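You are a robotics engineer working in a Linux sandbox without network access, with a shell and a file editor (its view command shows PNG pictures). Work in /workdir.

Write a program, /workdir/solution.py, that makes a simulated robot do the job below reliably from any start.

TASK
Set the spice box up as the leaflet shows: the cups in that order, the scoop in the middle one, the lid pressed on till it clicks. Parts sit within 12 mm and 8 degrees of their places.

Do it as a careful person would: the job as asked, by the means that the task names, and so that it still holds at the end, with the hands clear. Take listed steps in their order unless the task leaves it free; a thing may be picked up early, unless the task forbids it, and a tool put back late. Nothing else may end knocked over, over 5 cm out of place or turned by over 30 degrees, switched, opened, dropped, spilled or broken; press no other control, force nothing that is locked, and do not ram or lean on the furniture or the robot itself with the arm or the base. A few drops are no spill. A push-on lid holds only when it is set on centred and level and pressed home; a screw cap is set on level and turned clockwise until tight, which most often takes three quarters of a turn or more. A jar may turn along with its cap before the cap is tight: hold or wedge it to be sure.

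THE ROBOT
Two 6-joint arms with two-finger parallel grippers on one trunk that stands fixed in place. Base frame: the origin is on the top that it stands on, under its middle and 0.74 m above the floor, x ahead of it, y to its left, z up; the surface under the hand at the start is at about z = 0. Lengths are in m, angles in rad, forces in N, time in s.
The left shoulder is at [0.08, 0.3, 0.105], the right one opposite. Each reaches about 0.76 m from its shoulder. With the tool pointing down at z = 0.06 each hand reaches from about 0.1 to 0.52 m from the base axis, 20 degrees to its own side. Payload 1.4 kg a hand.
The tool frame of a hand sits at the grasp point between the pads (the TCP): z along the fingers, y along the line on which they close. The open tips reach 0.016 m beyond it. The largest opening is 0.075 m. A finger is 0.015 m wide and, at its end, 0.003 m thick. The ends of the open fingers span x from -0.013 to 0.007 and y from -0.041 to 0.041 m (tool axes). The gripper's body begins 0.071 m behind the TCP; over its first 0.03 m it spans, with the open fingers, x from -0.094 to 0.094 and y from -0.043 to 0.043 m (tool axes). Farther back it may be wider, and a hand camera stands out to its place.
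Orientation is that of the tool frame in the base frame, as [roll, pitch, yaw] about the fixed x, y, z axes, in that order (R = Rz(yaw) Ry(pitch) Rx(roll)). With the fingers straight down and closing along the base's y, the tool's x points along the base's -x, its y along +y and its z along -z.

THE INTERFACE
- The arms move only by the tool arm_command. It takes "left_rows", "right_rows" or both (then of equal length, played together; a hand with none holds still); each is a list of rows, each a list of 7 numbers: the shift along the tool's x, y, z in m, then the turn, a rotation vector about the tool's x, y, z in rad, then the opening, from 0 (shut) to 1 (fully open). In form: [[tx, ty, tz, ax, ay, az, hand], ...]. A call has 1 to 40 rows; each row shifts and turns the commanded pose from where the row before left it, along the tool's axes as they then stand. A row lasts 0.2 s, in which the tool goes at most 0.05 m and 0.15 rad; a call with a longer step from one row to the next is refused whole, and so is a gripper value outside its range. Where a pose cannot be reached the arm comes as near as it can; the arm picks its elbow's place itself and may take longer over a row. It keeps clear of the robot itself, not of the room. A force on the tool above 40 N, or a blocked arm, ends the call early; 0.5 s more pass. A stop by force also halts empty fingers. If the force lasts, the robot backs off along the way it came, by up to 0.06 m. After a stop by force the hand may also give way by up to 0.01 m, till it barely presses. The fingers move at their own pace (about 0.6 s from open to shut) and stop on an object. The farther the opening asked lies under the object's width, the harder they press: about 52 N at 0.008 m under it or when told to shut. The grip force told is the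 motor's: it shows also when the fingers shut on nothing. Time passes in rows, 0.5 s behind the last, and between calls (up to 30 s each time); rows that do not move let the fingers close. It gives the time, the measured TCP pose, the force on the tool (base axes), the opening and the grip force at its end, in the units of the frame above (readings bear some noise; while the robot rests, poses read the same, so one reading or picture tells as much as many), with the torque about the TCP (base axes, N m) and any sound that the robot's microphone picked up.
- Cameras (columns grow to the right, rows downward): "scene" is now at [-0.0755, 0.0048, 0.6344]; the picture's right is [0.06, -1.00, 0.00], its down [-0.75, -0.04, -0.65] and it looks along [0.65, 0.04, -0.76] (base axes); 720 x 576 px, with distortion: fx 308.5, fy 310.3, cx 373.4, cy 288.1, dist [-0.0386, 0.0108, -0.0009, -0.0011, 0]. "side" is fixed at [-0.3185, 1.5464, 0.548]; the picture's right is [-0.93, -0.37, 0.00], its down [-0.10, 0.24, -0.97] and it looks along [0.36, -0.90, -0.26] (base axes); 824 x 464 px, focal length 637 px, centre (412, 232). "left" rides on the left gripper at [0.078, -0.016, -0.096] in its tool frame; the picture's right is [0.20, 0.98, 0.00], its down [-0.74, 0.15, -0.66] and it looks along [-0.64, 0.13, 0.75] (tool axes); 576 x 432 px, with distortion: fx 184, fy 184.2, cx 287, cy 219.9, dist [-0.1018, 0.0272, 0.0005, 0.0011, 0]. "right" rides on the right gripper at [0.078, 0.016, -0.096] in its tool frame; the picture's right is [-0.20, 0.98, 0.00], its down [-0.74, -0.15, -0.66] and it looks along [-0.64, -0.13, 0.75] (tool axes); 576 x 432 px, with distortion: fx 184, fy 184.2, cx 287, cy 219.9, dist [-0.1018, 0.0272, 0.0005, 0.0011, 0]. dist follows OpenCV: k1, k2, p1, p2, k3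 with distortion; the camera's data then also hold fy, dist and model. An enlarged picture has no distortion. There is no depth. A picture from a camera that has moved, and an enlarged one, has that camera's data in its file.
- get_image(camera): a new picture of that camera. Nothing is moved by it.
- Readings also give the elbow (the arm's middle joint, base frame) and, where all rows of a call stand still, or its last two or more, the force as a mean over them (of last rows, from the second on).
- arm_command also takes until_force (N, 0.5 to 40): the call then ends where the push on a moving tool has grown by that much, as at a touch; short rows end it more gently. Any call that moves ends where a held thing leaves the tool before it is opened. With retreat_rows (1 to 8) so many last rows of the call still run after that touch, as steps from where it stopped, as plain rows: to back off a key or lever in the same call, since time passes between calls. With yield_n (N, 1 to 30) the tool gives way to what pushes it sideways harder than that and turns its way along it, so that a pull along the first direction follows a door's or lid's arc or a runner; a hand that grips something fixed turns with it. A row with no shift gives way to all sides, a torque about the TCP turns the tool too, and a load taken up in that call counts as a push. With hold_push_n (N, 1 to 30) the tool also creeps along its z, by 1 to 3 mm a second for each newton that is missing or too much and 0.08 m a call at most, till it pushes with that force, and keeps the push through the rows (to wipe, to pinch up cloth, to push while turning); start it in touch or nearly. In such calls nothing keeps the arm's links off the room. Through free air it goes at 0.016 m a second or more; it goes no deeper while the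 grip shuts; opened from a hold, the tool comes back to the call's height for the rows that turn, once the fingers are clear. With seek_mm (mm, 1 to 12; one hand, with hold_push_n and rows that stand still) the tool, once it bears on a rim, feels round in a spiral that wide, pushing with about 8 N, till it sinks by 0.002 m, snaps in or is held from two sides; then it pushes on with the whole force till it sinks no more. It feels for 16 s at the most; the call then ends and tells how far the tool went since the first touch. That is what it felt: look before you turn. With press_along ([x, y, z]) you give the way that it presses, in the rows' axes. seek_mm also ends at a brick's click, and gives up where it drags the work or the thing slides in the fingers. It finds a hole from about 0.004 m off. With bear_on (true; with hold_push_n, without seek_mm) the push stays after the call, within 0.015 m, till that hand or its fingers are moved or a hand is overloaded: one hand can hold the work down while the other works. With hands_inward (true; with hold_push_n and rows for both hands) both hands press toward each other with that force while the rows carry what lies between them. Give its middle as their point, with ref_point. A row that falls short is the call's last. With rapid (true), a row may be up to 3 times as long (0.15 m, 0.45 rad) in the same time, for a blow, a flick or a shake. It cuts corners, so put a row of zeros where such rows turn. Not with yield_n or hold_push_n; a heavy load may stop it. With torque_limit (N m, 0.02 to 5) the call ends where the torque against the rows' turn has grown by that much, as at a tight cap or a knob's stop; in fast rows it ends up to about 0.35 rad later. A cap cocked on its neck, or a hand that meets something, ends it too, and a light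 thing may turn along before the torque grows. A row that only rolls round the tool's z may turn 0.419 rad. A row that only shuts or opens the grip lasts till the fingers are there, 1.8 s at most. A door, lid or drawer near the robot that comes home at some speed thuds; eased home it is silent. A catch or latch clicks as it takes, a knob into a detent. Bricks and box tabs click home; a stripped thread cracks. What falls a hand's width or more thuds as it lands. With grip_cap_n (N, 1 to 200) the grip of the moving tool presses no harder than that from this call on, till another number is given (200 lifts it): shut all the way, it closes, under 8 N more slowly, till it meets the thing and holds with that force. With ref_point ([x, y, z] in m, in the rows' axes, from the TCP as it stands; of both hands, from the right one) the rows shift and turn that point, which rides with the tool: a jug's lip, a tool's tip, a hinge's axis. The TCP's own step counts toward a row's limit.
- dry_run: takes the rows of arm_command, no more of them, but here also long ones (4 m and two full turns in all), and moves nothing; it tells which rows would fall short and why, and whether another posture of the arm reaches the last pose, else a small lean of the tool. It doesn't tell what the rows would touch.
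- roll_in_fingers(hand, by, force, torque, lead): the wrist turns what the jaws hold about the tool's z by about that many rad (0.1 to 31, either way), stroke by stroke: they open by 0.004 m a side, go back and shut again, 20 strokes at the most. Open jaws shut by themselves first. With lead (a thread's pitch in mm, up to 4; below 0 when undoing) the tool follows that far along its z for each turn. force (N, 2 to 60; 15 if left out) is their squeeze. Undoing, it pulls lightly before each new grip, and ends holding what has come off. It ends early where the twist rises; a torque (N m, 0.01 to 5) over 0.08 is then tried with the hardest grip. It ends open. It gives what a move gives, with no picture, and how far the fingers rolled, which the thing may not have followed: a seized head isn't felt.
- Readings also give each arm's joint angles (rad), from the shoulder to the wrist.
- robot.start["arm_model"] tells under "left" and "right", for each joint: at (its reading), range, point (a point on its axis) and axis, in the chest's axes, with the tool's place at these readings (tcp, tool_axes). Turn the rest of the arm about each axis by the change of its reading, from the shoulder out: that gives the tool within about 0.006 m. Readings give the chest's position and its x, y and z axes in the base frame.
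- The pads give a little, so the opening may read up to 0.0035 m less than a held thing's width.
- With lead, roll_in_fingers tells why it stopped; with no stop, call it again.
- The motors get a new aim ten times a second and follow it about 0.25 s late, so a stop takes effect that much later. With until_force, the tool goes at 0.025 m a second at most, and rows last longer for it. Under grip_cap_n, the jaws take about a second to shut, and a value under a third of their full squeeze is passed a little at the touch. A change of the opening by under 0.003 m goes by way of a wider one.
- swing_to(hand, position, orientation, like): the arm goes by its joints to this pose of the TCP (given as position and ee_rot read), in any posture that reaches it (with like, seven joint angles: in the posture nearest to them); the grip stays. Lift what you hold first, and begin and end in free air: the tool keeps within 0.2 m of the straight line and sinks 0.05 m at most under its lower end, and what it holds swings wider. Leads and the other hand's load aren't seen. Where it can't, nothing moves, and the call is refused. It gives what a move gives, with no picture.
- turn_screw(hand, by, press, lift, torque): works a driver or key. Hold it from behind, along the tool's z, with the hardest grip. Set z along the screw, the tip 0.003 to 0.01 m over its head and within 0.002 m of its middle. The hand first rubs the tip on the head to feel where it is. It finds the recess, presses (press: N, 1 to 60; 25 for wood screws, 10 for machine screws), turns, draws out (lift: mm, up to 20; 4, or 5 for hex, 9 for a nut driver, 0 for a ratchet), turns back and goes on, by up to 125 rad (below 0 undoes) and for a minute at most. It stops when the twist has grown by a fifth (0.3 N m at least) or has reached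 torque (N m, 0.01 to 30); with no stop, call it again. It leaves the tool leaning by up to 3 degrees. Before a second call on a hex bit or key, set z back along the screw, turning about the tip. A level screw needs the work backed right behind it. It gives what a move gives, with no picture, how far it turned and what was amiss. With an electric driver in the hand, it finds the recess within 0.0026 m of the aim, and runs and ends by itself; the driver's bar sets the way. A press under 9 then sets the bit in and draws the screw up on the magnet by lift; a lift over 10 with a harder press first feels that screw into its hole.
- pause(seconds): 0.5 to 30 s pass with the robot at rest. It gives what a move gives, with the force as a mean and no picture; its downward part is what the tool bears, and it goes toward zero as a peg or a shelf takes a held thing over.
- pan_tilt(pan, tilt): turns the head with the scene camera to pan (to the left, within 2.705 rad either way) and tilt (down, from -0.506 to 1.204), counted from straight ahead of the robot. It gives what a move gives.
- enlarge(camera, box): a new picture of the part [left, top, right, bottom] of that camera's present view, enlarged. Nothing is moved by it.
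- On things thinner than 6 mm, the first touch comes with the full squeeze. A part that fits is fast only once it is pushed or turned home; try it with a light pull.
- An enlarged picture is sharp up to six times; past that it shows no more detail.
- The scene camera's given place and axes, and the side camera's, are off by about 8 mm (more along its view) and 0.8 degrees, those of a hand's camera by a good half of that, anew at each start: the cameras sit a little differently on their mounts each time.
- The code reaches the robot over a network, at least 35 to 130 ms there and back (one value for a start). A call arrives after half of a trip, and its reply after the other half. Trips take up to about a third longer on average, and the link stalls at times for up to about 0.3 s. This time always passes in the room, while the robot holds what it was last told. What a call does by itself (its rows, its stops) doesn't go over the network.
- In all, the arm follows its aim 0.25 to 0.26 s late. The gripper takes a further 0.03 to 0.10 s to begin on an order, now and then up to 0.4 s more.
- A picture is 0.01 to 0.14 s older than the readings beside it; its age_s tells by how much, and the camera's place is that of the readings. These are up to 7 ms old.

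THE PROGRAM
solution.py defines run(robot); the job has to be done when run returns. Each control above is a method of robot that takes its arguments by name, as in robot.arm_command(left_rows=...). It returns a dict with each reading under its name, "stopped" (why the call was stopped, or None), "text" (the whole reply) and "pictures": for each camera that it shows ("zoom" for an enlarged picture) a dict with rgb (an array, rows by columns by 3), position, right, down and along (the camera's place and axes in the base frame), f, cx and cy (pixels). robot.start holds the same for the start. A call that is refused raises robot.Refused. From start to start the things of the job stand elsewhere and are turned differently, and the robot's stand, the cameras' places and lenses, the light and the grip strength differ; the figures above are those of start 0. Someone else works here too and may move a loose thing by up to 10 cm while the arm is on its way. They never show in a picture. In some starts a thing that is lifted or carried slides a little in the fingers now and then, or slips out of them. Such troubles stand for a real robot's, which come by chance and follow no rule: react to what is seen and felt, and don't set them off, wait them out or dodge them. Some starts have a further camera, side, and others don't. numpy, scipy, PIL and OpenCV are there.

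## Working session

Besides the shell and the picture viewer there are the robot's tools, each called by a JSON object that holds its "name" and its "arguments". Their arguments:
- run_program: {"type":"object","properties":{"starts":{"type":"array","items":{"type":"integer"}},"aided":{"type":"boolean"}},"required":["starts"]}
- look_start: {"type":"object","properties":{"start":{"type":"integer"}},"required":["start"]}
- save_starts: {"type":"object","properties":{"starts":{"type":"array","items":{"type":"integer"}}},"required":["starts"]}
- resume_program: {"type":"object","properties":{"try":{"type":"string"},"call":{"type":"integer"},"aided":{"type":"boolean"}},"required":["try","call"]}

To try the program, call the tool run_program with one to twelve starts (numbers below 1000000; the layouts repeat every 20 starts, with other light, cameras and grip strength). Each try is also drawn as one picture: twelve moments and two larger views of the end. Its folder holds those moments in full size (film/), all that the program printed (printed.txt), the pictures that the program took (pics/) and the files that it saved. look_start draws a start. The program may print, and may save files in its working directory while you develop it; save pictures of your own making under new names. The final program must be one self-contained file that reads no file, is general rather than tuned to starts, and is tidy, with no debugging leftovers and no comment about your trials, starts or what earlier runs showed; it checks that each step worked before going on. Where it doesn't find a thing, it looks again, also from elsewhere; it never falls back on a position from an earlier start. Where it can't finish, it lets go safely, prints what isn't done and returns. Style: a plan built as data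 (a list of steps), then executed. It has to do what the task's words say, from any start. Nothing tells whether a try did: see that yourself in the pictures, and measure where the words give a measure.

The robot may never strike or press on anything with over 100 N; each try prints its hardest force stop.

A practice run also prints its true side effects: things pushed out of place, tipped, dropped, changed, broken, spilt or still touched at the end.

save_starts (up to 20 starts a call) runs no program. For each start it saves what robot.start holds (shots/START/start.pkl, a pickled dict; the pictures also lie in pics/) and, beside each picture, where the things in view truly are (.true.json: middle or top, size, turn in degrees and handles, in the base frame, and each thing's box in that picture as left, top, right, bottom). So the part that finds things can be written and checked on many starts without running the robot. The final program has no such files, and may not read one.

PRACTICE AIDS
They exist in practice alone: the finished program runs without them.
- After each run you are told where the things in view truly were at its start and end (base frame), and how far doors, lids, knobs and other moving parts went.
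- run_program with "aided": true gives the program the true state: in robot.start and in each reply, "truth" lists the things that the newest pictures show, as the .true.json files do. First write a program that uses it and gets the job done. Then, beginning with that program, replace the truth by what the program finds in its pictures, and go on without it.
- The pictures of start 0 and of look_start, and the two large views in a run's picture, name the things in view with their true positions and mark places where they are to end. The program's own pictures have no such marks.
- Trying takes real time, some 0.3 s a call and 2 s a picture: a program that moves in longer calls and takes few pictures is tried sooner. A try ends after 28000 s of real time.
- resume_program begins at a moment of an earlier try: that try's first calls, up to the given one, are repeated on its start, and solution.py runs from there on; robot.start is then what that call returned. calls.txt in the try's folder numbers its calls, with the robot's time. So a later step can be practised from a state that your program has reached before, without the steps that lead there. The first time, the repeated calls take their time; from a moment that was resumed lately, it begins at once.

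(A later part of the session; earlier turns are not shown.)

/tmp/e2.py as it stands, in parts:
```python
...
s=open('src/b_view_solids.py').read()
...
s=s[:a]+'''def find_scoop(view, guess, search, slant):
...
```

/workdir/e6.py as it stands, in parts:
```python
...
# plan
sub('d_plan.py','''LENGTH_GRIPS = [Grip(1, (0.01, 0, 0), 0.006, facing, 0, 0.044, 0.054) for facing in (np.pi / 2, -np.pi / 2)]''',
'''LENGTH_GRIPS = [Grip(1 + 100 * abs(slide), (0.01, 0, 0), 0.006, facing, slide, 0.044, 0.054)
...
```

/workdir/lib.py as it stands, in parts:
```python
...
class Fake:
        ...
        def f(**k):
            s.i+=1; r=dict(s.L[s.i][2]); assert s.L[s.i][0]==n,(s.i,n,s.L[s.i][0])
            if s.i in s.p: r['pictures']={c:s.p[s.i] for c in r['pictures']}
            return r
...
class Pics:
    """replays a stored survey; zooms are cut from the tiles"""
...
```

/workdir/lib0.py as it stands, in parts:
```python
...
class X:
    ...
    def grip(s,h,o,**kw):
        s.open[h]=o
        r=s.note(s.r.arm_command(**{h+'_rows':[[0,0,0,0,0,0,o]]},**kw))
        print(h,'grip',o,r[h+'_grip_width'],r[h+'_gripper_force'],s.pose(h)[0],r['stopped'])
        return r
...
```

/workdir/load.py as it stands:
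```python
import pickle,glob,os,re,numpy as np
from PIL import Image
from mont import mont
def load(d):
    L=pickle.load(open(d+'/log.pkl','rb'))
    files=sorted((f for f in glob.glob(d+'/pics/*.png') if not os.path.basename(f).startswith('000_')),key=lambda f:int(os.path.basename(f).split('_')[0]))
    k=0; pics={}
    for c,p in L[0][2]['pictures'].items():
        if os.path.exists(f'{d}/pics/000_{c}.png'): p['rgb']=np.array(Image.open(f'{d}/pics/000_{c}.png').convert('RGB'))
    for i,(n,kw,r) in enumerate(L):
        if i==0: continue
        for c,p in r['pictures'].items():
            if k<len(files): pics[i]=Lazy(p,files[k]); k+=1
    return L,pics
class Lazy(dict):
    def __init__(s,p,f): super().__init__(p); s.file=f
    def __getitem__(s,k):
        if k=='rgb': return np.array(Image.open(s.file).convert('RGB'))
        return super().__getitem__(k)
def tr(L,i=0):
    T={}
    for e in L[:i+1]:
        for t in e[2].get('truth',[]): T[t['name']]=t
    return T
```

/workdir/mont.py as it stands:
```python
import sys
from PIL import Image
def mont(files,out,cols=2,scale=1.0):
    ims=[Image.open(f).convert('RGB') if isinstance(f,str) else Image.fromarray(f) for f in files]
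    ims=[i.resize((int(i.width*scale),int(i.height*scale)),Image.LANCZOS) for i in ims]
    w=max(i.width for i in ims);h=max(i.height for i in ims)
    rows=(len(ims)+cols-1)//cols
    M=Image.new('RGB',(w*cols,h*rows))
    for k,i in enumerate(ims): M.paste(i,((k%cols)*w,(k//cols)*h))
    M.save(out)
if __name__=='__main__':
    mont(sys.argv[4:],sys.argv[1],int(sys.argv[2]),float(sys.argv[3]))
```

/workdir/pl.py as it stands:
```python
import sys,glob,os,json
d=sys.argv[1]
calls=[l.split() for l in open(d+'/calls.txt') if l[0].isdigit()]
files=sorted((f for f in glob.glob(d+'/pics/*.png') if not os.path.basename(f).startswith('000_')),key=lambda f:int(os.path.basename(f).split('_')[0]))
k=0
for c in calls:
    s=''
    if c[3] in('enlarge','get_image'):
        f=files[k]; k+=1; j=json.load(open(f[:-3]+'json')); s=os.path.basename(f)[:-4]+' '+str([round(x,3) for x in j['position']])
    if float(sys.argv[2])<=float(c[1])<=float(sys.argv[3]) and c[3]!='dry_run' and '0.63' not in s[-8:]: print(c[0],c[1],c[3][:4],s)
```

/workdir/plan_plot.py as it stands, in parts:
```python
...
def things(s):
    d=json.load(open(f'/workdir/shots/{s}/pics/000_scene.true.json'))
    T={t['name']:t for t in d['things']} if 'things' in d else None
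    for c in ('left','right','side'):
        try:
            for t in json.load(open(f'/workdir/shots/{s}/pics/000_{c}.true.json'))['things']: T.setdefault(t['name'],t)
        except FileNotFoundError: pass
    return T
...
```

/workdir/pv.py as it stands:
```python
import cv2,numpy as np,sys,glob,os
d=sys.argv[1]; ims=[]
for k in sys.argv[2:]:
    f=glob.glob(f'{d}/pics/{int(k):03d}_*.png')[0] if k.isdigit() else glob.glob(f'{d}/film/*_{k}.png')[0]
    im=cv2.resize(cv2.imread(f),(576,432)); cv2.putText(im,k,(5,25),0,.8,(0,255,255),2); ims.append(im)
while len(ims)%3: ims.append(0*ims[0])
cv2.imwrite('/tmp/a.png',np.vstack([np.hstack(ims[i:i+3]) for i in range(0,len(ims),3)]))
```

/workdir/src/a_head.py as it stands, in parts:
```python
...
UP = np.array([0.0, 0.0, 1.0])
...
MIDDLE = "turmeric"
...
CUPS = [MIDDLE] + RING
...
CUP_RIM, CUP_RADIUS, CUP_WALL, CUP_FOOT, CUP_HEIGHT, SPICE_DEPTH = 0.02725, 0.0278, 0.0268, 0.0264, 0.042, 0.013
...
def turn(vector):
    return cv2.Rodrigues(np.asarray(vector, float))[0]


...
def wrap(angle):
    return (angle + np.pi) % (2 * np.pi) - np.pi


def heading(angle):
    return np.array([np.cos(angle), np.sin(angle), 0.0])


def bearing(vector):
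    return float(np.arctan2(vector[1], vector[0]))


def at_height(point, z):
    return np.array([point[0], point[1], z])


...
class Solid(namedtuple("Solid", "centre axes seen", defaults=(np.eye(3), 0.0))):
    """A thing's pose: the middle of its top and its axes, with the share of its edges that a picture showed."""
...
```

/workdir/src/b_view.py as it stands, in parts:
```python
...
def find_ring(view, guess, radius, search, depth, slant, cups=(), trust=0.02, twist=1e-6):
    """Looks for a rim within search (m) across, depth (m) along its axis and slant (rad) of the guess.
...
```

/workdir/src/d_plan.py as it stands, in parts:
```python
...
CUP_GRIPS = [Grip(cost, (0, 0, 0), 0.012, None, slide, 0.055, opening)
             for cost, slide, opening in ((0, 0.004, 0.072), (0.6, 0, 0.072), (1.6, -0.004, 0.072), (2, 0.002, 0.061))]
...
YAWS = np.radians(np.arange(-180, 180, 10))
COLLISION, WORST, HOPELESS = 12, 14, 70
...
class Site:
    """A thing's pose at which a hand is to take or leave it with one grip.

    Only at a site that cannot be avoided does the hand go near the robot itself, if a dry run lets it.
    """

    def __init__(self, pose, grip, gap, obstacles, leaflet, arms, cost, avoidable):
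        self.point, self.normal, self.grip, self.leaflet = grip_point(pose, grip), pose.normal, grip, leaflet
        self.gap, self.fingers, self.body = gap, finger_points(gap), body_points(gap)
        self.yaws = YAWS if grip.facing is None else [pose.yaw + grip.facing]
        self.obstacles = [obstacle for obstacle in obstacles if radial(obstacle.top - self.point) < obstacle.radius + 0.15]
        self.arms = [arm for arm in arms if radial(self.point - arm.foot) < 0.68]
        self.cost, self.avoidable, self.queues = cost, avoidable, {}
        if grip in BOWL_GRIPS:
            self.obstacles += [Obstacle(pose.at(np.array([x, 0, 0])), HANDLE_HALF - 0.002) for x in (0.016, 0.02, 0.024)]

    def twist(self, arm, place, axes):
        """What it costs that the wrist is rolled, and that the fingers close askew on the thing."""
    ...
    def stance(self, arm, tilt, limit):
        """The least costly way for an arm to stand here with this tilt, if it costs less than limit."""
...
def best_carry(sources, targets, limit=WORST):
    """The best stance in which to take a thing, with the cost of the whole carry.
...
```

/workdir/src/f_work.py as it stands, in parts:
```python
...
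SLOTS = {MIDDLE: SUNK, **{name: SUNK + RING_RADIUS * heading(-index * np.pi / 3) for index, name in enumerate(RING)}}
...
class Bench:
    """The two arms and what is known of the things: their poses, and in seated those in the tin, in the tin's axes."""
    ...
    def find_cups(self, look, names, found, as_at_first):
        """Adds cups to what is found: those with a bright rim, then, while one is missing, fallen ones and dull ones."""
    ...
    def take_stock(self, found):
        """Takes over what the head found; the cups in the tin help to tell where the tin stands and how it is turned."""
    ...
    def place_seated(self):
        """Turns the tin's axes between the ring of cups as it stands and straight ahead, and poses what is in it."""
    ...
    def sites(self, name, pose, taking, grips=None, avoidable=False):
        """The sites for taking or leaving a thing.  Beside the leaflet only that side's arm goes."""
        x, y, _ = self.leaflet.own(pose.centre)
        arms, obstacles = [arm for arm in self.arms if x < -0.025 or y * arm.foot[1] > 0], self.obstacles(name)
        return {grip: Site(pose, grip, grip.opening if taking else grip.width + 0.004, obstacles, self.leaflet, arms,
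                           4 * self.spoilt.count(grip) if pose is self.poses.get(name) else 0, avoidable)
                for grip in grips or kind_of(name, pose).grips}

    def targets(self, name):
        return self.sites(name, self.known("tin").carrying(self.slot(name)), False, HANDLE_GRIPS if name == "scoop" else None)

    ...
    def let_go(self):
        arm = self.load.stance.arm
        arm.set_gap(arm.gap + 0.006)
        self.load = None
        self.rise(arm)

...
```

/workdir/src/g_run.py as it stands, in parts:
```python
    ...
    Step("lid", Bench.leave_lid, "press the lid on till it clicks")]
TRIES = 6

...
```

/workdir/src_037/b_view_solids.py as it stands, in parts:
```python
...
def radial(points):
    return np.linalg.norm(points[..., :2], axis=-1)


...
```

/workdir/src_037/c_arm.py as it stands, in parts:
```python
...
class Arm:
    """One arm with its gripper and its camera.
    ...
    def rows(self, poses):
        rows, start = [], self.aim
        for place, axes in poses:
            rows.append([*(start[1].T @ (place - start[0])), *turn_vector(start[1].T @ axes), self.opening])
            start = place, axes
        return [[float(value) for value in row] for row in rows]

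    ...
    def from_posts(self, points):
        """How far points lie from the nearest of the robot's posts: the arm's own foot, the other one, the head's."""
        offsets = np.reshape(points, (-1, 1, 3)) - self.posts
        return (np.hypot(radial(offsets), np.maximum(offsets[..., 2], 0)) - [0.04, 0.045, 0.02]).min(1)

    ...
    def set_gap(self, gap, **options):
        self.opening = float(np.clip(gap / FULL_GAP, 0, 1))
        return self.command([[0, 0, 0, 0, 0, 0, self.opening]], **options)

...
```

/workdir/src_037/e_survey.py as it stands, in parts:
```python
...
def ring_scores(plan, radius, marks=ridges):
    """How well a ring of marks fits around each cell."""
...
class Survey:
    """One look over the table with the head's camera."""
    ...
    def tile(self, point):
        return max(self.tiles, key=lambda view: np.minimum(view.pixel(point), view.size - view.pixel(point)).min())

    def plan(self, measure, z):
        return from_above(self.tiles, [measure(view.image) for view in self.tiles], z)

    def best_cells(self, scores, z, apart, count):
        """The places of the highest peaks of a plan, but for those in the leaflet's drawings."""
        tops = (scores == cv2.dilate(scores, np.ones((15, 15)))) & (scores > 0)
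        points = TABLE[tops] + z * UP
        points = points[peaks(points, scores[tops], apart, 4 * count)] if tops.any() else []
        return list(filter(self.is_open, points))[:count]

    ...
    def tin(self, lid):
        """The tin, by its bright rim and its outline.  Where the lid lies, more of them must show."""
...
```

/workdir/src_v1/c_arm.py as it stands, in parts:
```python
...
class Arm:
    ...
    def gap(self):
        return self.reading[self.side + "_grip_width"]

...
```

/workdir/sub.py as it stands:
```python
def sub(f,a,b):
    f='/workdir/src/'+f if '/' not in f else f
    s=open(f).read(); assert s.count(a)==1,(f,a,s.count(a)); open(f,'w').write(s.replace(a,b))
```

```bash
cd /workdir && cp final_v1.py solution.py; cat lib.py | head -40; cat t6.py | head -50; grep -h "DELIVER\|TAKE" runs/041_*/log.txt | grep -v "lid\|scoop" | cut -c1-70 | paste - - | awk '{print $4,$5,$7,$9,$11,"|",$(NF-2),$NF}' | head -70
```

```text
import glob
for _f in sorted(glob.glob('/workdir/src/[a-h]_*.py')): exec(compile(open(_f).read(),_f,'exec'))
np.set_printoptions(precision=4, suppress=True, linewidth=200)
def log(*a): print(*[(np.round(x, 4) if isinstance(x, (np.ndarray, float)) else x) for x in a])
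from load import *
class Fake:
    def __init__(s,L,p): s.start=L[0][2]; s.L=L; s.p=p; s.i=0
    def __getattr__(s,n):
        def f(**k):
            s.i+=1; r=dict(s.L[s.i][2]); assert s.L[s.i][0]==n,(s.i,n,s.L[s.i][0])
            if s.i in s.p: r['pictures']={c:s.p[s.i] for c in r['pictures']}
            return r
        return f
def arms_of(L,p):
    f=Fake(L,p); A={s:Arm(f,s) for s in ('left','right')}
    for a in A.values(): a.calibrate()
    return A
def at_call(A,L,k):
    a=A[L[k][1]['camera']]; a.reading=[e[2] for e in L[:k] if 'left_ee_rot' in e[2]][-1]; return a
def draw(v,curves,scale=1,col=(255,0,255)):
    im=cv2.resize(v.image.astype(np.uint8),None,fx=scale,fy=scale,interpolation=cv2.INTER_CUBIC)
    for c in curves:
        for q in v.pixel(c): cv2.circle(im,tuple(int(x) for x in np.clip((q+.5)*scale,-99,9999)),1,col,-1)
    return im
def hand_view(d,k,tool=False,_c={}):
    if d not in _c: _c[d]=load(d)[1],pickle.load(open(d+'/poses.pkl','rb'))
    p,P=_c[d]; (place,axes),eye=P[k]
    return View(p[k],*eye) if tool else View(p[k],place+axes@eye[0],axes@eye[1])
class Pics:
    """replays a stored survey; zooms are cut from the tiles"""
    def __init__(s,pics): s.pics=list(pics); s.i=0
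    def get_image(s,camera): s.i=0; return {'pictures':{'scene':s.pics[0]}}
    def enlarge(s,camera,box): s.i+=1; return {'pictures':{'zoom':s.pics[s.i]}}
def stored(f):
    pics,T,key=pickle.load(open(f,'rb')); S=Survey(Pics(pics),None); S.zoom=lambda c,r: S.tile(c); return S,T,key
from lib import *
from plan_plot import things
import time,sys
class R0:
    def __init__(s,st): s.start=pickle.load(open(f'shots/{st}/start.pkl','rb'))
Arm.is_clear=lambda s,p,a: True
N={'turmeric':None,'red chilli':0,'coconut':-59,'mustard seed':-118,'pink salt':-177,'cardamom':124,'cumin':62}
for st in map(int,sys.argv[1:]):
    T=things(st); r=R0(st); arms=[Arm(r,'left'),Arm(r,'right')]
    top={n[:-4]:at_height(t['centre'],t['foot_top_z'][1]) for n,t in T.items() if n.endswith('cup')}
    tin=at_height(T['round spice tin']['centre'],0.05)
    o=[];t0=time.time()
    for n,ang in N.items():
        slot=at_height(tin,0.0435)+(0 if ang is None else RING_RADIUS*heading(np.radians(ang)))
        obs=[Obstacle(p,CUP_RADIUS) for m,p in top.items() if m!=n]+[Obstacle(tin,0.092,TIN_INSIDE)]
        src=Site(top[n]-0.011*UP,0.07,obs); dst=Site(slot-0.011*UP,0.059,obs)
        b=best_carry(arms,src,dst,14,(0,-0.004,0.004))
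        if b: o.append("%s%d/%+d %.1f"%(b[1].arm.side[0],np.degrees(b[1].tilt).round(),b[1].slide*1000,b[0]))
        else:
            c=[(best_stance(dst,a,t,s,YAWS,20),) for a in arms for t in TILTS[4:] for s in (0,-0.004,0.004)]
            c=min([x[0] for x in c if x[0]],key=lambda s:s.cost,default=None)
            o.append('RELAY(%s)'%('%s%d %.1f'%(c.arm.side[0],np.degrees(c.tilt).round(),c.cost) if c else 'NONE'))
        top[n]=slot
    print("%2d"%st,*[x.ljust(15) for x in o],round(time.time()-t0),flush=True)
turmeric cost yaw [68 DELIVER | 0.1 0
coconut cost yaw [130 DELIVER | 0.1 40
pink salt 0.2 -30 320s] | 0.4 -90
cumin cost yaw [42 DELIVER | 0.0 0
chilli cost yaw [114 DELIVER | 1.1 -70
mustard cost yaw [190 DELIVER | 0.1 -20
cardamom cost yaw [259 DELIVER | 1.6 60
turmeric cost yaw [124 DELIVER | 0.0 0
coconut cost yaw [172 DELIVER | 0.1 40
pink salt 0.8 -10 412s] | 0.7 110
cumin cost yaw [39 DELIVER | 0.0 -60
chilli cost yaw [99 DELIVER | 0.1 -80
mustard cost yaw [155 DELIVER | 0.4 -20
cardamom cost yaw [199 DELIVER | 2.3 -120
turmeric cost yaw [98 DELIVER | 0.1 -20
chilli cost yaw [149 DELIVER | 0.5 100
mustard cost yaw [207 DELIVER | 0.3 -20
cardamom cost yaw [318 DELIVER | 2.4 60
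turmeric cost yaw [62 DELIVER | 0.2 -20
coconut cost yaw [125 DELIVER | 0.1 40
pink salt 0.2 -20 349s] | 0.3 -80
cumin cost yaw [38 DELIVER | 0.0 30
chilli cost yaw [129 DELIVER | 0.5 90
mustard cost yaw [179 DELIVER | 0.2 -20
pink salt 0.2 -20 455s] | 0.1 -80
cardamom cost yaw [344 DELIVER | 0.5 60
turmeric cost yaw [85 DELIVER | 0.0 0
coconut cost yaw [165 DELIVER | 0.3 30
pink salt 0.1 -20 482s] | 0.9 -80
cumin cost yaw   | 2.0 60
```

```bash
cd /workdir && cat > t66.py <<'EOF'
from lib import *
from plan_plot import things
import sys,time
class R0:
    def __init__(s,st): s.start=pickle.load(open(f'shots/{st}/start.pkl','rb'))
Arm.blocked=lambda s,places,axes,gap:[False]*len(places)
NM={"turmeric": "turmeric cup", "chilli": "red chilli cup", "coconut": "coconut cup", "mustard": "mustard seed cup", "pink salt": "pink salt cup","cardamom": "cardamom cup", "cumin": "cumin cup"}
def bench(st):
    T=things(st); b=Bench(R0(st))
    b.poses={n:Solid(at_height(T[m]['centre'],T[m]['foot_top_z'][1])) for n,m in NM.items()}
    b.poses['tin']=Solid(at_height(T['round spice tin']['centre'],0.05))
    b.poses['lid']=Solid(at_height(T['spice tin lid']['centre'],T['spice tin lid']['foot_top_z'][1]))
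    lf=T['leaflet']; yaw=np.radians(lf['yaw']+90)
    b.leaflet=Solid(at_height(lf['centre'],0)-0.07*heading(yaw),turn(yaw*UP))
    b.spots=[np.array([x,y,0]) for x in np.arange(.17,.44,.05) for y in np.arange(-.35,.36,.05)]
    b.spots=[s for s in b.spots if b.arms[0].from_posts(s)>.13]
    return b
if __name__=='__main__':
  for st in map(int,sys.argv[1:]):
    b=bench(st); o=[]
    for n in CUPS:
        src=b.sites(n,b.poses[n],True); tg=b.targets(n); best=best_carry(src,tg)
        if best:
            e=tg[best.grip].stance(best.arm,best.tilt,WORST)
            off=abs(np.degrees(wrap(2*(e.yaw-bearing(SLOTS[n])))/2))
            o.append("%s%d/%+d %.1f(%.1f) r%d"%(best.arm.side[0],round(np.degrees(best.tilt)),best.grip.slide*1000,best.cost,e.cost,off if n!=MIDDLE else 0))
        else: o.append('none')
        b.seated[n]=Solid(SLOTS[n]); b.place_seated()
    print("%2d"%st,*[x.ljust(21) for x in o[1:]],flush=True)
EOF
(timeout 200 python t66.py 15 0 1 2 3 4 5 6 7 8 > /tmp/p1.txt 2>&1 & timeout 200 python t66.py 12 9 10 11 13 14 16 17 18 19 > /tmp/p2.txt 2>&1; wait); cat /tmp/p1.txt /tmp/p2.txt
```

```text
15 r25/+4 0.2(0.0) r10   l35/+4 10.0(7.0) r10  r20/+4 0.2(0.1) r19   l25/+4 0.3(0.2) r19   l20/+4 0.2(0.2) r20   l35/+0 11.3(7.7) r0  
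 0 l25/+4 0.3(0.1) r10   l25/+4 0.6(0.5) r10   r25/+4 1.0(0.0) r19   l20/+4 0.3(0.2) r19   l20/+4 0.3(0.2) r20   l25/-4 4.3(2.6) r0   
 1 l20/+4 0.3(0.2) r0    l20/+4 0.2(0.2) r10   r25/+4 0.3(0.0) r19   l20/+4 0.3(0.3) r19   l20/+4 0.2(0.2) r20   l25/-4 4.1(2.4) r0   
 2 l30/+0 1.6(0.0) r20   l20/+4 0.9(0.3) r10   l14/+4 1.1(1.1) r30   l8/+4 2.6(0.2) r29    l20/+4 0.3(0.3) r20   l8/+4 1.5(1.3) r0    
 3 l20/+4 0.2(0.1) r0    l20/+4 0.3(0.2) r10   r20/+4 0.1(0.1) r19   l20/+4 0.3(0.2) r19   l14/+4 1.7(0.4) r30   l8/+4 2.2(2.0) r0    
 4 l35/-4 8.8(4.3) r29   r25/+4 0.8(0.7) r19   r20/+4 0.2(0.2) r19   l30/+4 1.6(0.7) r19   l25/+4 0.2(0.1) r20   r14/+4 1.3(1.2) r0   
 5 l25/+4 0.3(0.1) r10   l30/+4 1.0(0.1) r20   r20/+4 0.1(0.1) r19   l20/+4 0.2(0.2) r19   l20/+4 0.3(0.2) r20   l-8/+4 9.1(7.3) r0   
12 l30/+4 1.0(0.1) r20   r14/+4 0.6(0.5) r30   r35/+4 3.6(0.5) r9    l20/+4 0.3(0.2) r19   l20/+4 0.2(0.2) r20   l30/-4 7.0(4.5) r0   
 9 l20/+4 0.2(0.2) r0    l20/+4 0.2(0.2) r10   l25/+4 1.2(1.0) r10   l20/+4 0.3(0.3) r19   l20/+4 0.3(0.2) r20   l25/-4 4.2(2.4) r0   
10 r14/+4 0.0(0.0) r0    r20/+4 0.7(0.7) r10   r20/+4 0.3(0.2) r19   r30/+0 2.8(0.3) r9    r20/+4 0.9(0.9) r10   r14/+4 1.3(1.3) r0   
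11 r20/+4 0.2(0.2) r0    l35/+4 3.0(0.1) r20   r20/+4 0.1(0.1) r19   l14/+4 0.4(0.3) r29   l20/+4 0.2(0.2) r20   l25/-4 4.1(2.3) r0   
13 r20/+4 0.1(0.0) r0    r14/+4 0.8(0.7) r30   r20/+4 0.2(0.2) r19   r20/+4 0.4(0.4) r19   l25/+4 0.2(0.0) r20   none                 
14 l30/+0 1.7(0.3) r29   r25/+4 0.6(0.5) r19   r20/+4 0.2(0.1) r19   l20/+4 0.2(0.2) r19   l20/+4 0.4(0.3) r20   none                 
```

```bash
cd /workdir && cat > t67.py <<'EOF'
import pickle,glob,numpy as np
for d in sorted(glob.glob('runs/041_*')+glob.glob('runs/037_*')):
    L=pickle.load(open(d+'/log.pkl','rb')); gap={}; o=[]
    for n,k,r in L:
        if n=='arm_command':
            s='left' if 'left_rows' in k else 'right'; rows=k[s+'_rows']
            if len(rows)==1 and not any(rows[0][:6]) and abs(rows[0][6]*.075-gap.get(s,0)-.006)<1e-4 and .05<gap[s]<.058: o.append('%.1f'%(1000*(r[s+'_grip_width']-gap[s])))
        for s in('left','right'):
            if s+'_grip_width' in r: gap[s]=r[s+'_grip_width']
    print(d[5:],*o)
EOF
python t67.py; cat runs/042_start136/printed.txt; ls runs/042_start136/pics | grep png | awk -F_ '$1>=417 && $1<=447' | tr '\n' ' '; cat load.py; sed -n 1,60p src/b_view.py; grep -n "def find_ring" -A42 src/b_view.py; grep -n "def find_cup" -A8 src/*.py
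```

```text
037_start27 6.2 5.7 6.0 6.2 6.2 6.4 6.0 5.8
037_start30 6.2 6.2 6.1 5.8 5.7 6.0 5.9 5.8
037_start33 6.7 6.0 5.8 6.0 6.1 6.0 5.9 6.1
037_start36 6.1 5.9 5.9 6.1 6.1 6.2 5.7 5.8
037_start45 6.2 5.9 5.9 6.0 5.9 6.2 6.3
037_start57 6.0 5.9 7.0 6.1 6.0 6.0 5.9
037_start58 5.8 6.3 6.3 5.8 6.2 5.9 6.1 6.1
037_start60 5.9 5.9 6.1 6.2 10.0 5.8 5.8 6.4 6.3
041_start103 5.9 5.7 5.8 6.1 5.8 5.9 5.9
041_start108 9.9 6.0 5.7 6.2 6.8 6.1 5.8 6.3
041_start110 5.6 5.5 8.3 6.1 6.1 6.3 5.8 6.0
041_start111 6.0 5.9 6.1 6.2 5.8 6.0 5.9
041_start112 6.0 5.9 6.2 5.9 5.7 6.3 6.1 5.6
041_start114 6.2 7.8 6.6 6.1 6.0 5.9 6.0 6.2
041_start115 6.1 6.1 5.7 6.3 6.0 5.9 6.1 6.1 5.7 6.1
041_start128 5.9 6.0 6.0 5.8 5.8 5.5 6.1 6.2 6.2
Trouble at 'put the cardamom cup in its place': the hand's camera does not find the cardamom where it was.
Trouble at 'put the cumin cup in its place': the left arm was stopped as it rose: stopped in row 8 (left hand): the held thing left the tool; the commanded pose is now the measured one.
Trouble at 'put the cumin cup in its place': the right arm was stopped as it rose: stopped in row 7 (right hand): the held thing left the tool; the commanded pose is now the measured one.
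Trouble at 'put the cumin cup in its place': the right arm was stopped on its way: stopped in row 11 (right hand): the held thing left the tool; the commanded pose is now the measured one.
Trouble at 'put the cumin cup in its place': the hand's camera does not find the cumin where it was.
Trouble at 'put the cumin cup in its place': the hand's camera does not find the cumin where it was.
Trouble at 'put the cumin cup in its place': the hand's camera does not find the cumin where it was.
Not done: put the cumin cup in its place; lay the scoop in the middle cup; press the lid on till it clicks.
419_scene.png 420_zoom.png 421_zoom.png 422_zoom.png 423_zoom.png 424_zoom.png 425_zoom.png 426_zoom.png 427_zoom.png 428_zoom.png 429_zoom.png 432_zoom.png 434_zoom.png 436_zoom.png 440_zoom.png 447_scene.png import pickle,glob,os,re,numpy as np
from PIL import Image
from mont import mont
def load(d):
    L=pickle.load(open(d+'/log.pkl','rb'))
    files=sorted((f for f in glob.glob(d+'/pics/*.png') if not os.path.basename(f).startswith('000_')),key=lambda f:int(os.path.basename(f).split('_')[0]))
    k=0; pics={}
    for c,p in L[0][2]['pictures'].items():
        if os.path.exists(f'{d}/pics/000_{c}.png'): p['rgb']=np.array(Image.open(f'{d}/pics/000_{c}.png').convert('RGB'))
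    for i,(n,kw,r) in enumerate(L):
        if i==0: continue
        for c,p in r['pictures'].items():
            if k<len(files): pics[i]=Lazy(p,files[k]); k+=1
    return L,pics
class Lazy(dict):
    def __init__(s,p,f): super().__init__(p); s.file=f
    def __getitem__(s,k):
        if k=='rgb': return np.array(Image.open(s.file).convert('RGB'))
        return super().__getitem__(k)
def tr(L,i=0):
    T={}
    for e in L[:i+1]:
        for t in e[2].get('truth',[]): T[t['name']]=t
    return T

# ---------------------------------------------------------------- pictures

class View:
    """A picture with its camera's model; place and axes may be given in any frame."""

    def __init__(self, picture, place=None, axes=None):
        self.image = np.asarray(picture["rgb"], np.float32)
        self.size = np.array(self.image.shape[1::-1])
        self.focal = np.array([picture["f"], picture.get("fy", picture["f"])], float)
        self.middle = np.array([picture["cx"], picture["cy"]], float) - 0.5
        self.bend = np.array(picture.get("dist", np.zeros(5)), float)
        self.place = np.array(picture["position"], float) if place is None else place
        given = np.column_stack([picture["right"], picture["down"], picture["along"]])
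        self.axes = proper(given) if axes is None else axes

    def _distortion(self, q):
        k1, k2, p1, p2, _ = self.bend
        x, y = q[..., 0], q[..., 1]
        r = np.minimum(x * x + y * y, 9.0)
        shift = np.stack([2 * p1 * x * y + p2 * (r + 2 * x * x), p1 * (r + 2 * y * y) + 2 * p2 * x * y], -1)
        return (1 + k1 * r + k2 * r * r)[..., None], shift

    def pixel(self, points):
        local = (points - self.place) @ self.axes
        q = local[..., :2] / np.maximum(local[..., 2:], 1e-3)
        gain, shift = self._distortion(q)
        return (q * gain + shift) * self.focal + self.middle

    def ray(self, pixels):
        q = seen = (np.asarray(pixels, float) - self.middle) / self.focal
        for _ in range(15):
            gain, shift = self._distortion(q)
            q = (seen - shift) / gain
        return unit(np.concatenate([q, np.ones_like(q[..., :1])], -1)) @ self.axes.T

    def shows(self, pixels, margin=2):
        return np.all((pixels >= margin) & (pixels <= self.size - 1 - margin), -1)

    def scale(self, point):
        """Pixels to the metre at a point."""
        across = unit(np.cross(point - self.place, self.axes[:, 1]))
        return 1e3 * length(self.pixel(point + 1e-3 * across) - self.pixel(point))

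    def outline(self, points, tangents):
        """Pixels of a curve and the picture's normals to it."""
        pixels = self.pixel(points)
        t = unit(self.pixel(points + 1e-4 * tangents) - pixels)
        return pixels, np.stack([-t[..., 1], t[..., 0]], -1)


def sample(image, pixels):
    pixels = np.asarray(pixels, np.float32)
    if pixels.ndim == 2:
        return sample(image, pixels[None])[0]
    if len(pixels) > 20000:
        return np.concatenate([sample(image, part) for part in np.array_split(pixels, 2)])
    return cv2.remap(image, pixels[..., 0], pixels[..., 1], cv2.INTER_LINEAR, borderMode=cv2.BORDER_REPLICATE)


158:def find_ring(view, guess, radius, search, depth, slant, cups=(), trust=0.02, twist=1e-6):
159-    """Looks for a rim within search (m) across, depth (m) along its axis and slant (rad) of the guess.
160-
161-    The rims of cups, given by their offsets, are fitted along with it, and may turn it by about twist (rad).
162-    With a small trust (m) the rim stays near the guessed depth unless the picture says otherwise.
163-    """
164-    rims = [(np.zeros(3), radius, 96)] + [(offset, CUP_RIM, 48) for offset in cups]
165-    points, tangents = (np.vstack(part) for part in zip(*(circle(c, UP, r, n) for c, r, n in rims)))
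166-    frame = guess.axes
167-
168-    def model(x, every=1):
169-        axes = frame @ turn(x[3:])
170-        return guess.at(x[:3]) + points[::every] @ axes.T, tangents[::every] @ axes.T
171-
172-    curve, along = model(np.zeros(6))
173-    pixels, normals = view.outline(curve, along)
174-    beside = view.pixel(curve + RIM_WIDTH * np.cross(along, guess.normal))
175-    widths = np.clip(np.abs(((beside - pixels) * normals).sum(1)), 0, 16)
176-    pace = max(0.0015, search / 10)
177-    rough = Edges(view.image, np.clip(1.2 * np.median(widths) * pace / RIM_WIDTH, 3, 16))
178-    sight = frame.T @ (guess.centre - view.place)
179-    steps = ticks(depth, 0.6 * pace * abs(sight[2]) / radius)
180-    shifts = np.array([[x, y, 0] + far * sight / sight[2] for far in steps
181-                       for x in ticks(search, pace) for y in ticks(search, pace)])
182-    seeds, scores = [], []
183-    for a, b in itertools.product(ticks(slant, 1.5 * pace / radius), repeat=2):
184-        trial = view.pixel(model(np.array([0, 0, 0, a, b, 0]), 2)[0] + (shifts @ frame.T)[:, None])
185-        scores.append((np.sqrt(np.minimum(rough(trial, normals[::2]), 20)) * view.shows(trial)).mean(1))
186-        seeds.append(np.hstack([shifts, np.tile([a, b, 0], (len(shifts), 1))]))
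187-    seeds, detector, fits = np.vstack(seeds), Rims(view.image, widths), []
188-    for index in peaks(seeds * [1, 1, 1, radius, radius, 0], np.hstack(scores), 2 * pace, 6 if search > 0.015 else 3):
189-        spread = [0.02, 0.02, trust, slant, slant, twist]
190-        fits.append(fit_curve(view, detector, model, seeds[index], spread, np.zeros(6), (4, 3, 2, 1, 1)))
191-    x, seen = max(fits, key=lambda fit: fit[1].sum())
192-    return Solid(guess.at(x[:3]), frame @ turn(x[3:]), seen.sum() / 96)
src/b_view_solids.py:197:def find_cup(view, guess, search, slant):
src/b_view_solids.py-198-    return find_ring(view, guess, CUP_RIM, search, 0.7 * search, slant)
src/b_view_solids.py-199-
src/b_view_solids.py-200-
src/b_view_solids.py-201-def find_fallen(view, guess, search, slant):
src/b_view_solids.py-202-    """Looks for a cup that lies or stands on its head, within search (m) and slant (rad) of a guess."""
src/b_view_solids.py-203-    def merit(fit):
src/b_view_solids.py-204-        evidence = (fit.seen - 0.4) * len(cup_edges(fit.own(view.place))[0]) * (fit.slant > TOPPLED)
src/b_view_solids.py-205-        return evidence + 0.5 * fit.normal @ guess.normal - (30 * (fit.centre - guess.centre)[2] / length(sight)) ** 2
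--
src/f_work.py:109:    def find_cups(self, look, names, found, as_at_first):
src/f_work.py-110-        """Adds cups to what is found: those with a bright rim, then, while one is missing, fallen ones and dull ones."""
src/f_work.py-111-        def add(cups):
src/f_work.py-112-            for name, pose in cups:
src/f_work.py-113-                if name not in found and all(radial(pose.centre - found[cup].centre) > 0.04 for cup in CUPS if cup in found):
src/f_work.py-114-                    found[name] = pose
src/f_work.py-115-            return [name for name in names if name not in found and name not in self.seated]
src/f_work.py-116-
src/f_work.py-117-        lost = add(look.cups(names, False).items())
```

```bash
cd /workdir && python pl.py runs/042_start136 560 2000 | grep -v "arm_" | head -40; python pv.py runs/042_start136 419 447 512
```

```text
332 573.8 get_ 371_scene [-0.084, -0.001, 0.624]
333 574.0 enla 372_zoom [-0.084, -0.001, 0.624]
334 574.1 enla 373_zoom [-0.084, -0.001, 0.624]
335 574.2 enla 374_zoom [-0.084, -0.001, 0.624]
336 574.3 enla 375_zoom [-0.084, -0.001, 0.624]
337 574.5 enla 376_zoom [-0.084, -0.001, 0.624]
338 574.6 enla 377_zoom [-0.084, -0.001, 0.624]
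339 576.7 enla 378_zoom [-0.084, -0.001, 0.624]
340 577.1 enla 379_zoom [-0.084, -0.001, 0.624]
341 577.5 enla 380_zoom [-0.084, -0.001, 0.624]
342 578.0 enla 381_zoom [-0.084, -0.001, 0.624]
343 579.5 enla 382_zoom [-0.084, -0.001, 0.624]
346 592.8 enla 385_zoom [0.276, 0.33, 0.184]
348 595.5 enla 387_zoom [0.275, 0.328, 0.141]
352 600.9 enla 391_zoom [0.276, 0.325, 0.112]
355 608.8 enla 395_zoom [0.193, 0.11, 0.185]
365 646.4 enla 406_zoom [0.212, -0.024, 0.184]
367 649.1 enla 408_zoom [0.219, -0.034, 0.144]
369 651.2 enla 410_zoom [0.216, -0.03, 0.139]
373 656.4 enla 414_zoom [0.217, -0.031, 0.114]
378 672.3 get_ 419_scene [-0.084, -0.001, 0.624]
379 672.4 enla 420_zoom [-0.084, -0.001, 0.624]
380 672.5 enla 421_zoom [-0.084, -0.001, 0.624]
381 672.6 enla 422_zoom [-0.084, -0.001, 0.624]
382 672.8 enla 423_zoom [-0.084, -0.001, 0.624]
383 672.9 enla 424_zoom [-0.084, -0.001, 0.624]
384 673.0 enla 425_zoom [-0.084, -0.001, 0.624]
385 675.1 enla 426_zoom [-0.084, -0.001, 0.624]
386 675.6 enla 427_zoom [-0.084, -0.001, 0.624]
387 676.0 enla 428_zoom [-0.084, -0.001, 0.624]
388 678.1 enla 429_zoom [-0.084, -0.001, 0.624]
391 696.8 enla 432_zoom [0.218, -0.031, 0.186]
393 699.5 enla 434_zoom [0.218, -0.035, 0.141]
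395 701.5 enla 436_zoom [0.218, -0.031, 0.142]
399 706.8 enla 440_zoom [0.216, -0.031, 0.114]
405 724.0 get_ 447_scene [-0.084, -0.001, 0.624]
406 724.1 enla 448_zoom [-0.084, -0.001, 0.624]
407 724.3 enla 449_zoom [-0.084, -0.001, 0.624]
408 724.4 enla 450_zoom [-0.084, -0.001, 0.624]
409 724.5 enla 451_zoom [-0.084, -0.001, 0.624]
```

View /tmp/a.png

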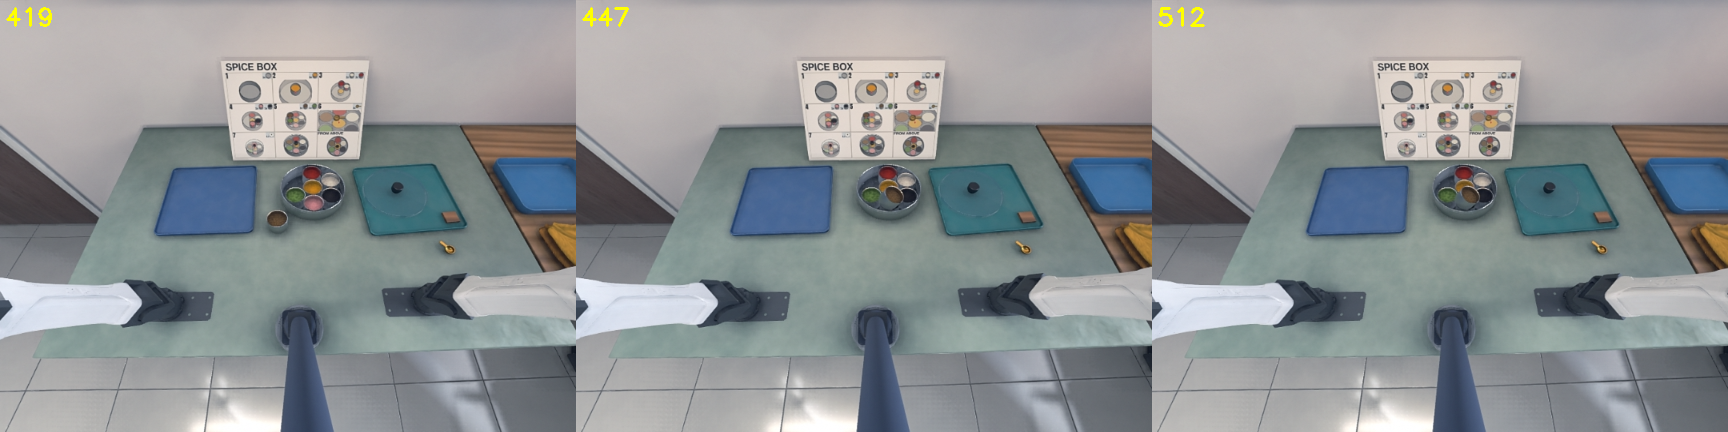

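```bash
cd /workdir && cp -r src src_042 && cat > ed1.py <<'EOF'
from sub import sub
sub('d_plan.py', '''        self.cost, self.avoidable, self.queues = cost, avoidable, {}
''', '''        self.cost, self.avoidable, self.queues = cost, avoidable, {}
        for top, _, bore in self.obstacles:
            if grip in CUP_GRIPS and CUP_RADIUS < radial(self.point - top) < bore:
                self.yaws = [yaw for yaw in YAWS if abs(np.sin(yaw - bearing(self.point - top))) < 0.7]
''')
sub('d_plan.py', '''    Only at a site that cannot be avoided does''', '''    In the ring of cups the fingers close along the tin's wall: between it and the middle cup they would jam.
    Only at a site that cannot be avoided does''')
sub('f_work.py', '''        arm = self.load.stance.arm
        arm.set_gap(arm.gap + 0.006)
        self.load = None
''', '''        """Opens the fingers and rises.  Where they cannot open they go slack, or they would lift what hems them in."""
        arm = self.load.stance.arm
        gap = arm.gap + 0.006
        arm.set_gap(gap)
        if arm.gap < gap - 0.0015:
            arm.set_gap(arm.gap - 0.0005)
        self.load = None
''')
sub('g_run.py', 'TRIES = 6', 'TRIES = 9')
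EOF
python ed1.py; cat > t68.py <<'EOF'
from lib import *
import json,sys
from t66 import R0
def pic(d,k):
    f=glob.glob(f'{d}/pics/{k:03d}_*.png')[0]; j=json.load(open(f[:-3]+'json')); j['rgb']=np.array(Image.open(f).convert('RGB')); return j
def look(d,k,leaflet=None):
    S=Survey(Pics([pic(d,i) for i in range(k,k+7)]),leaflet); S.zoom=lambda c,r: S.tile(c); return S
def off_truth(*a): return ''
if __name__=='__main__':
    d='runs/042_start136'; b=Bench(R0(16)); b.first_look=look(d,419)
    for k in (419,447,480,512):
        S=look(d,k); found={}
        b.find_cups(S,CUPS,found,True); found.update(S.tin(None))
        print(k,{n:(np.round(p.centre,3).tolist(),round(p.seen,2),round(p.slant,2)) for n,p in found.items()})
        b.take_stock(found); print('   seated',{n:np.round(p.centre[:2],3).tolist() for n,p in b.seated.items()},'cumin',b.poses.get('cumin'))
EOF
timeout 250 python t68.py
```

```text
  survey cups [1.     0.9792 0.9896 0.9583 0.9167 0.9896] [0.0966 0.0912 0.5    0.0885 0.0588 0.0254 0.0526]
  survey fallen
  survey cups [0.7237 0.768  0.743  0.7658 0.7434 0.7213 0.7697] [0.2257 0.184  0.1899 0.2304 0.195  0.1996 0.2036]
  survey tin [0.8795 0.4064 0.251 ]
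419 {'turmeric': ([0.402, -0.051, 0.044], np.float64(0.98), 0.0), 'chilli': ([0.461, -0.051, 0.044], np.float64(0.92), 0.0), 'mustard': ([0.369, -0.102, 0.044], np.float64(0.96), 0.0), 'pink salt': ([0.342, -0.051, 0.044], np.float64(0.99), 0.0), 'cardamom': ([0.372, -0.001, 0.044], np.float64(1.0), 0.0), 'cumin': ([0.289, 0.049, 0.044], np.float64(0.99), 0.0), 'coconut': ([0.43, -0.105, 0.044], np.float32(0.77), 0.0), 'tin': ([0.399, -0.051, 0.05], np.float64(0.88), 0.0)}
Traceback (most recent call last):
  File "/workdir/t68.py", line 15, in <module>
    b.take_stock(found); print('   seated',{n:np.round(p.centre[:2],3).tolist() for n,p in b.seated.items()},'cumin',b.poses.get('cumin'))
    ~~~~~~~~~~~~^^^^^^^
  File "/workdir/src/f_work.py", line 136, in take_stock
    log("SURVEY", *["%s %s" % (n[:4], off_truth(n, p)) for n, p in self.poses.items()], "seated", list(self.seated), "spots", len(self.spots))
                                      ^^^^^^^^^
NameError: name 'off_truth' is not defined
```

```bash
cd /workdir && echo "def off_truth(*a): return ''" >> lib.py && timeout 250 python t68.py 2>&1 | sed 's/np.float..//g' | cut -c1-700
```

```text
  survey cups [1.     0.9792 0.9896 0.9583 0.9167 0.9896] [0.0966 0.0912 0.5    0.0885 0.0588 0.0254 0.0526]
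  survey fallen
  survey cups [0.7237 0.768  0.743  0.7658 0.7434 0.7213 0.7697] [0.2257 0.184  0.1899 0.2304 0.195  0.1996 0.2036]
  survey tin [0.8795 0.4064 0.251 ]
419 {'turmeric': ([0.402, -0.051, 0.044], (0.98), 0.0), 'chilli': ([0.461, -0.051, 0.044], (0.92), 0.0), 'mustard': ([0.369, -0.102, 0.044], (0.96), 0.0), 'pink salt': ([0.342, -0.051, 0.044], (0.99), 0.0), 'cardamom': ([0.372, -0.001, 0.044], (1.0), 0.0), 'cumin': ([0.289, 0.049, 0.044], (0.99), 0.0), 'coconut': ([0.43, -0.105, 0.044], (0.77), 0.0), 'tin': ([0.399, -0.051, 0.05], (0.88), 0.0)}
SURVEY turm  chil  must  pink  card  cumi  coco  tin  seated ['turmeric', 'chilli', 'coconut', 'mustard', 'pink salt', 'cardamom'] spots 0
   seated {'turmeric': [0.003, -0.001], 'chilli': [0.062, -0.0], 'coconut': [0.032, -0.054], 'mustard': [-0.03, -0.051], 'pink salt': [-0.057, -0.001], 'cardamom': [-0.027, 0.05]} cumin Solid(centre=array([0.2886, 0.0487, 0.044 ]), axes=array([[ 1.,  0.,  0.],
       [-0.,  1.,  0.],
       [ 0.,  0.,  1.]]), seen=(0.9895833333333334))
  survey cups [0.8854 0.9062 0.7292 0.7604] [0.5    0.1151 0.5    0.1698 0.5    0.1036 0.2282]
  survey tin [0.9076 0.422  0.2674]
447 {'chilli': ([0.461, -0.051, 0.044], (0.91), 0.0), 'mustard': ([0.369, -0.102, 0.044], (0.76), 0.0), 'cardamom': ([0.372, -0.001, 0.044], (0.89), 0.0), 'cumin': ([0.402, -0.051, 0.044], (0.73), 0.0), 'tin': ([0.398, -0.051, 0.05], (0.91), 0.0)}
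SURVEY chil  must  card  cumi  tin  turm  coco  pink  seated ['turmeric', 'chilli', 'coconut', 'mustard', 'pink salt', 'cardamom', 'cumin'] spots 0
   seated {'turmeric': [0.003, -0.001], 'chilli': [0.062, -0.0], 'coconut': [0.032, -0.054], 'mustard': [-0.03, -0.051], 'pink salt': [-0.057, -0.001], 'cardamom': [-0.027, 0.05], 'cumin': [0.004, -0.0]} cumin Solid(centre=array([ 0.4022, -0.0509,  0.046 ]), axes=array([[ 1.    ,  0.0072,  0.    ],
       [-0.0072,  1.    ,  0.    ],
       [ 0.    ,  0.    ,  1.    ]]), seen=0.0)
  survey cups [0.8854 0.9167 0.7396 0.75  ] [0.5    0.0807 0.5    0.1837 0.5    0.101  0.2123]
  survey tin [0.9009 0.4216]
480 {'chilli': ([0.461, -0.051, 0.044], (0.92), 0.0), 'mustard': ([0.369, -0.102, 0.044], (0.75), 0.0), 'cardamom': ([0.372, -0.001, 0.044], (0.89), 0.0), 'cumin': ([0.402, -0.051, 0.044], (0.74), 0.0), 'tin': ([0.398, -0.051, 0.05], (0.9), 0.0)}
SURVEY chil  must  card  cumi  tin  turm  coco  pink  seated ['turmeric', 'chilli', 'coconut', 'mustard', 'pink salt', 'cardamom', 'cumin'] spots 0
   seated {'turmeric': [0.003, -0.001], 'chilli': [0.062, -0.0], 'coconut': [0.032, -0.054], 'mustard': [-0.03, -0.051], 'pink salt': [-0.057, -0.001], 'cardamom': [-0.027, 0.05], 'cumin': [0.004, -0.0]} cumin Solid(centre=array([ 0.4022, -0.0509,  0.046 ]), axes=array([[ 1.    ,  0.0071,  0.    ],
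       [-0.0071,  1.    ,  0.    ],
       [ 0.    ,  0.    ,  1.    ]]), seen=0.0)
  survey cups [0.8854 0.9167 0.7292 0.75  ] [0.5    0.0943 0.5    0.1787 0.5    0.0985 0.2279]
  survey tin [0.9005 0.4261 0.2625]
512 {'chilli': ([0.461, -0.051, 0.044], (0.92), 0.0), 'mustard': ([0.369, -0.102, 0.044], (0.75), 0.0), 'cardamom': ([0.372, -0.001, 0.044], (0.89), 0.0), 'cumin': ([0.402, -0.051, 0.044], (0.73), 0.0), 'tin': ([0.398, -0.051, 0.05], (0.9), 0.0)}
SURVEY chil  must  card  cumi  tin  turm  coco  pink  seated ['turmeric', 'chilli', 'coconut', 'mustard', 'pink salt', 'cardamom', 'cumin'] spots 0
   seated {'turmeric': [0.003, -0.001], 'chilli': [0.062, -0.0], 'coconut': [0.032, -0.054], 'mustard': [-0.03, -0.051], 'pink salt': [-0.057, -0.001], 'cardamom': [-0.027, 0.05], 'cumin': [0.004, -0.0]} cumin Solid(centre=array([ 0.4022, -0.0509,  0.046 ]), axes=array([[ 1.    ,  0.0071,  0.    ],
       [-0.0071,  1.    ,  0.    ],
       [ 0.    ,  0.    ,  1.    ]]), seen=0.0)
```

```bash
cd /workdir && cat > t69.py <<'EOF'
from t68 import *
def show(S,tag):
    z=0.086
    sc=ring_scores(S.plan(lambda im: im.min(2),z),CUP_RIM)
    o=[]
    for p in S.best_cells(sc,z,0.045,8):
        f=find_ring(S.tile(p),Solid(p),CUP_RIM,0.003,0.0,0.01,trust=0.003)
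        g=find_ring(S.tile(p),Solid(p),CUP_RIM,0.003,0.0,0.1,trust=0.03)
        o.append("%s s%.2f z%.0f | s%.2f z%.0f t%.0f"%(np.round(p[:2],2),f.seen,f.centre[2]*1e3,g.seen,g.centre[2]*1e3,np.degrees(g.slant)))
    print(tag,*o,sep='\n    ',flush=True)
d='runs/042_start136'
for k in (419,447): show(look(d,k),k)
for d in ('runs/042_start135','runs/042_start132','runs/040_start103'):
    ks=sorted(int(os.path.basename(f)[:3]) for f in glob.glob(d+'/pics/*_scene.png'))
    show(look(d,ks[-1]),d)
EOF
timeout 250 python t69.py 2>&1
```

```text
419
    [ 0.33 -0.09] s0.65 z82 | s0.96 z50 t1
    [ 0.36 -0.05] s0.59 z84 | s0.97 z52 t1
    [ 0.42 -0.05] s0.59 z82 | s0.91 z53 t1
    [ 0.31 -0.04] s0.54 z90 | s0.99 z49 t0
    [ 0.34 -0.  ] s0.61 z88 | s1.00 z48 t1
    [0.26 0.05] s0.46 z82 | s0.99 z46 t1
    [ 0.52 -0.13] s0.48 z84 | s0.62 z87 t7
    [ 0.3  -0.62] s0.34 z85 | s0.33 z87 t6
447
    [ 0.42 -0.05] s0.59 z83 | s0.91 z53 t1
    [ 0.36 -0.05] s0.47 z84 | s0.59 z64 t7
    [ 0.34 -0.  ] s0.57 z85 | s0.89 z46 t1
    [ 0.34 -0.09] s0.64 z81 | s0.75 z52 t1
    [ 0.52 -0.13] s0.45 z85 | s0.62 z86 t7
    [ 0.39 -0.09] s0.48 z86 | s0.58 z77 t6
    [ 0.3  -0.62] s0.35 z85 | s0.33 z87 t6
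    [0.54 0.12] s0.49 z88 | s0.57 z89 t7
runs/042_start135
    [ 0.37 -0.1 ] s0.55 z83 | s0.88 z44 t1
    [ 0.3  -0.04] s0.57 z82 | s0.73 z74 t4
    [ 0.29 -0.13] s0.52 z82 | s0.85 z44 t1
    [ 0.32 -0.09] s0.47 z86 | s1.00 z46 t0
    [ 0.36 -0.05] s0.61 z85 | s1.00 z45 t0
    [ 0.34 -0.14] s0.53 z86 | s0.58 z77 t4
    [ 0.27 -0.08] s0.58 z84 | s0.93 z45 t0
    [ 0.49 -0.15] s0.48 z88 | s0.60 z99 t11
runs/042_start132
    [ 0.3  -0.01] s0.51 z83 | s1.00 z34 t1
    [ 0.36 -0.02] s0.45 z85 | s1.00 z34 t1
    [ 0.3  -0.11] s0.48 z82 | s0.77 z57 t3
    [ 0.33 -0.06] s0.46 z83 | s1.00 z36 t1
    [ 0.39 -0.06] s0.47 z88 | s1.00 z37 t1
    [ 0.36 -0.11] s0.44 z88 | s0.65 z63 t7
    [ 0.28 -0.06] s0.46 z87 | s0.98 z31 t1
    [ 0.51 -0.15] s0.49 z87 | s0.50 z86 t3
runs/040_start103
    [0.39 0.01] s0.61 z88 | s0.71 z84 t5
    [0.34 0.01] s0.52 z86 | s1.00 z50 t1
    [0.31 0.06] s0.60 z86 | s1.00 z46 t0
    [0.37 0.05] s0.50 z90 | s1.00 z49 t0
    [0.29 0.01] s0.57 z83 | s0.92 z47 t1
    [ 0.31 -0.04] s0.54 z86 | s1.00 z49 t0
    [ 0.36 -0.04] s0.47 z84 | s0.62 z81 t6
    [ 0.51 -0.12] s0.40 z87 | s0.52 z89 t5
```

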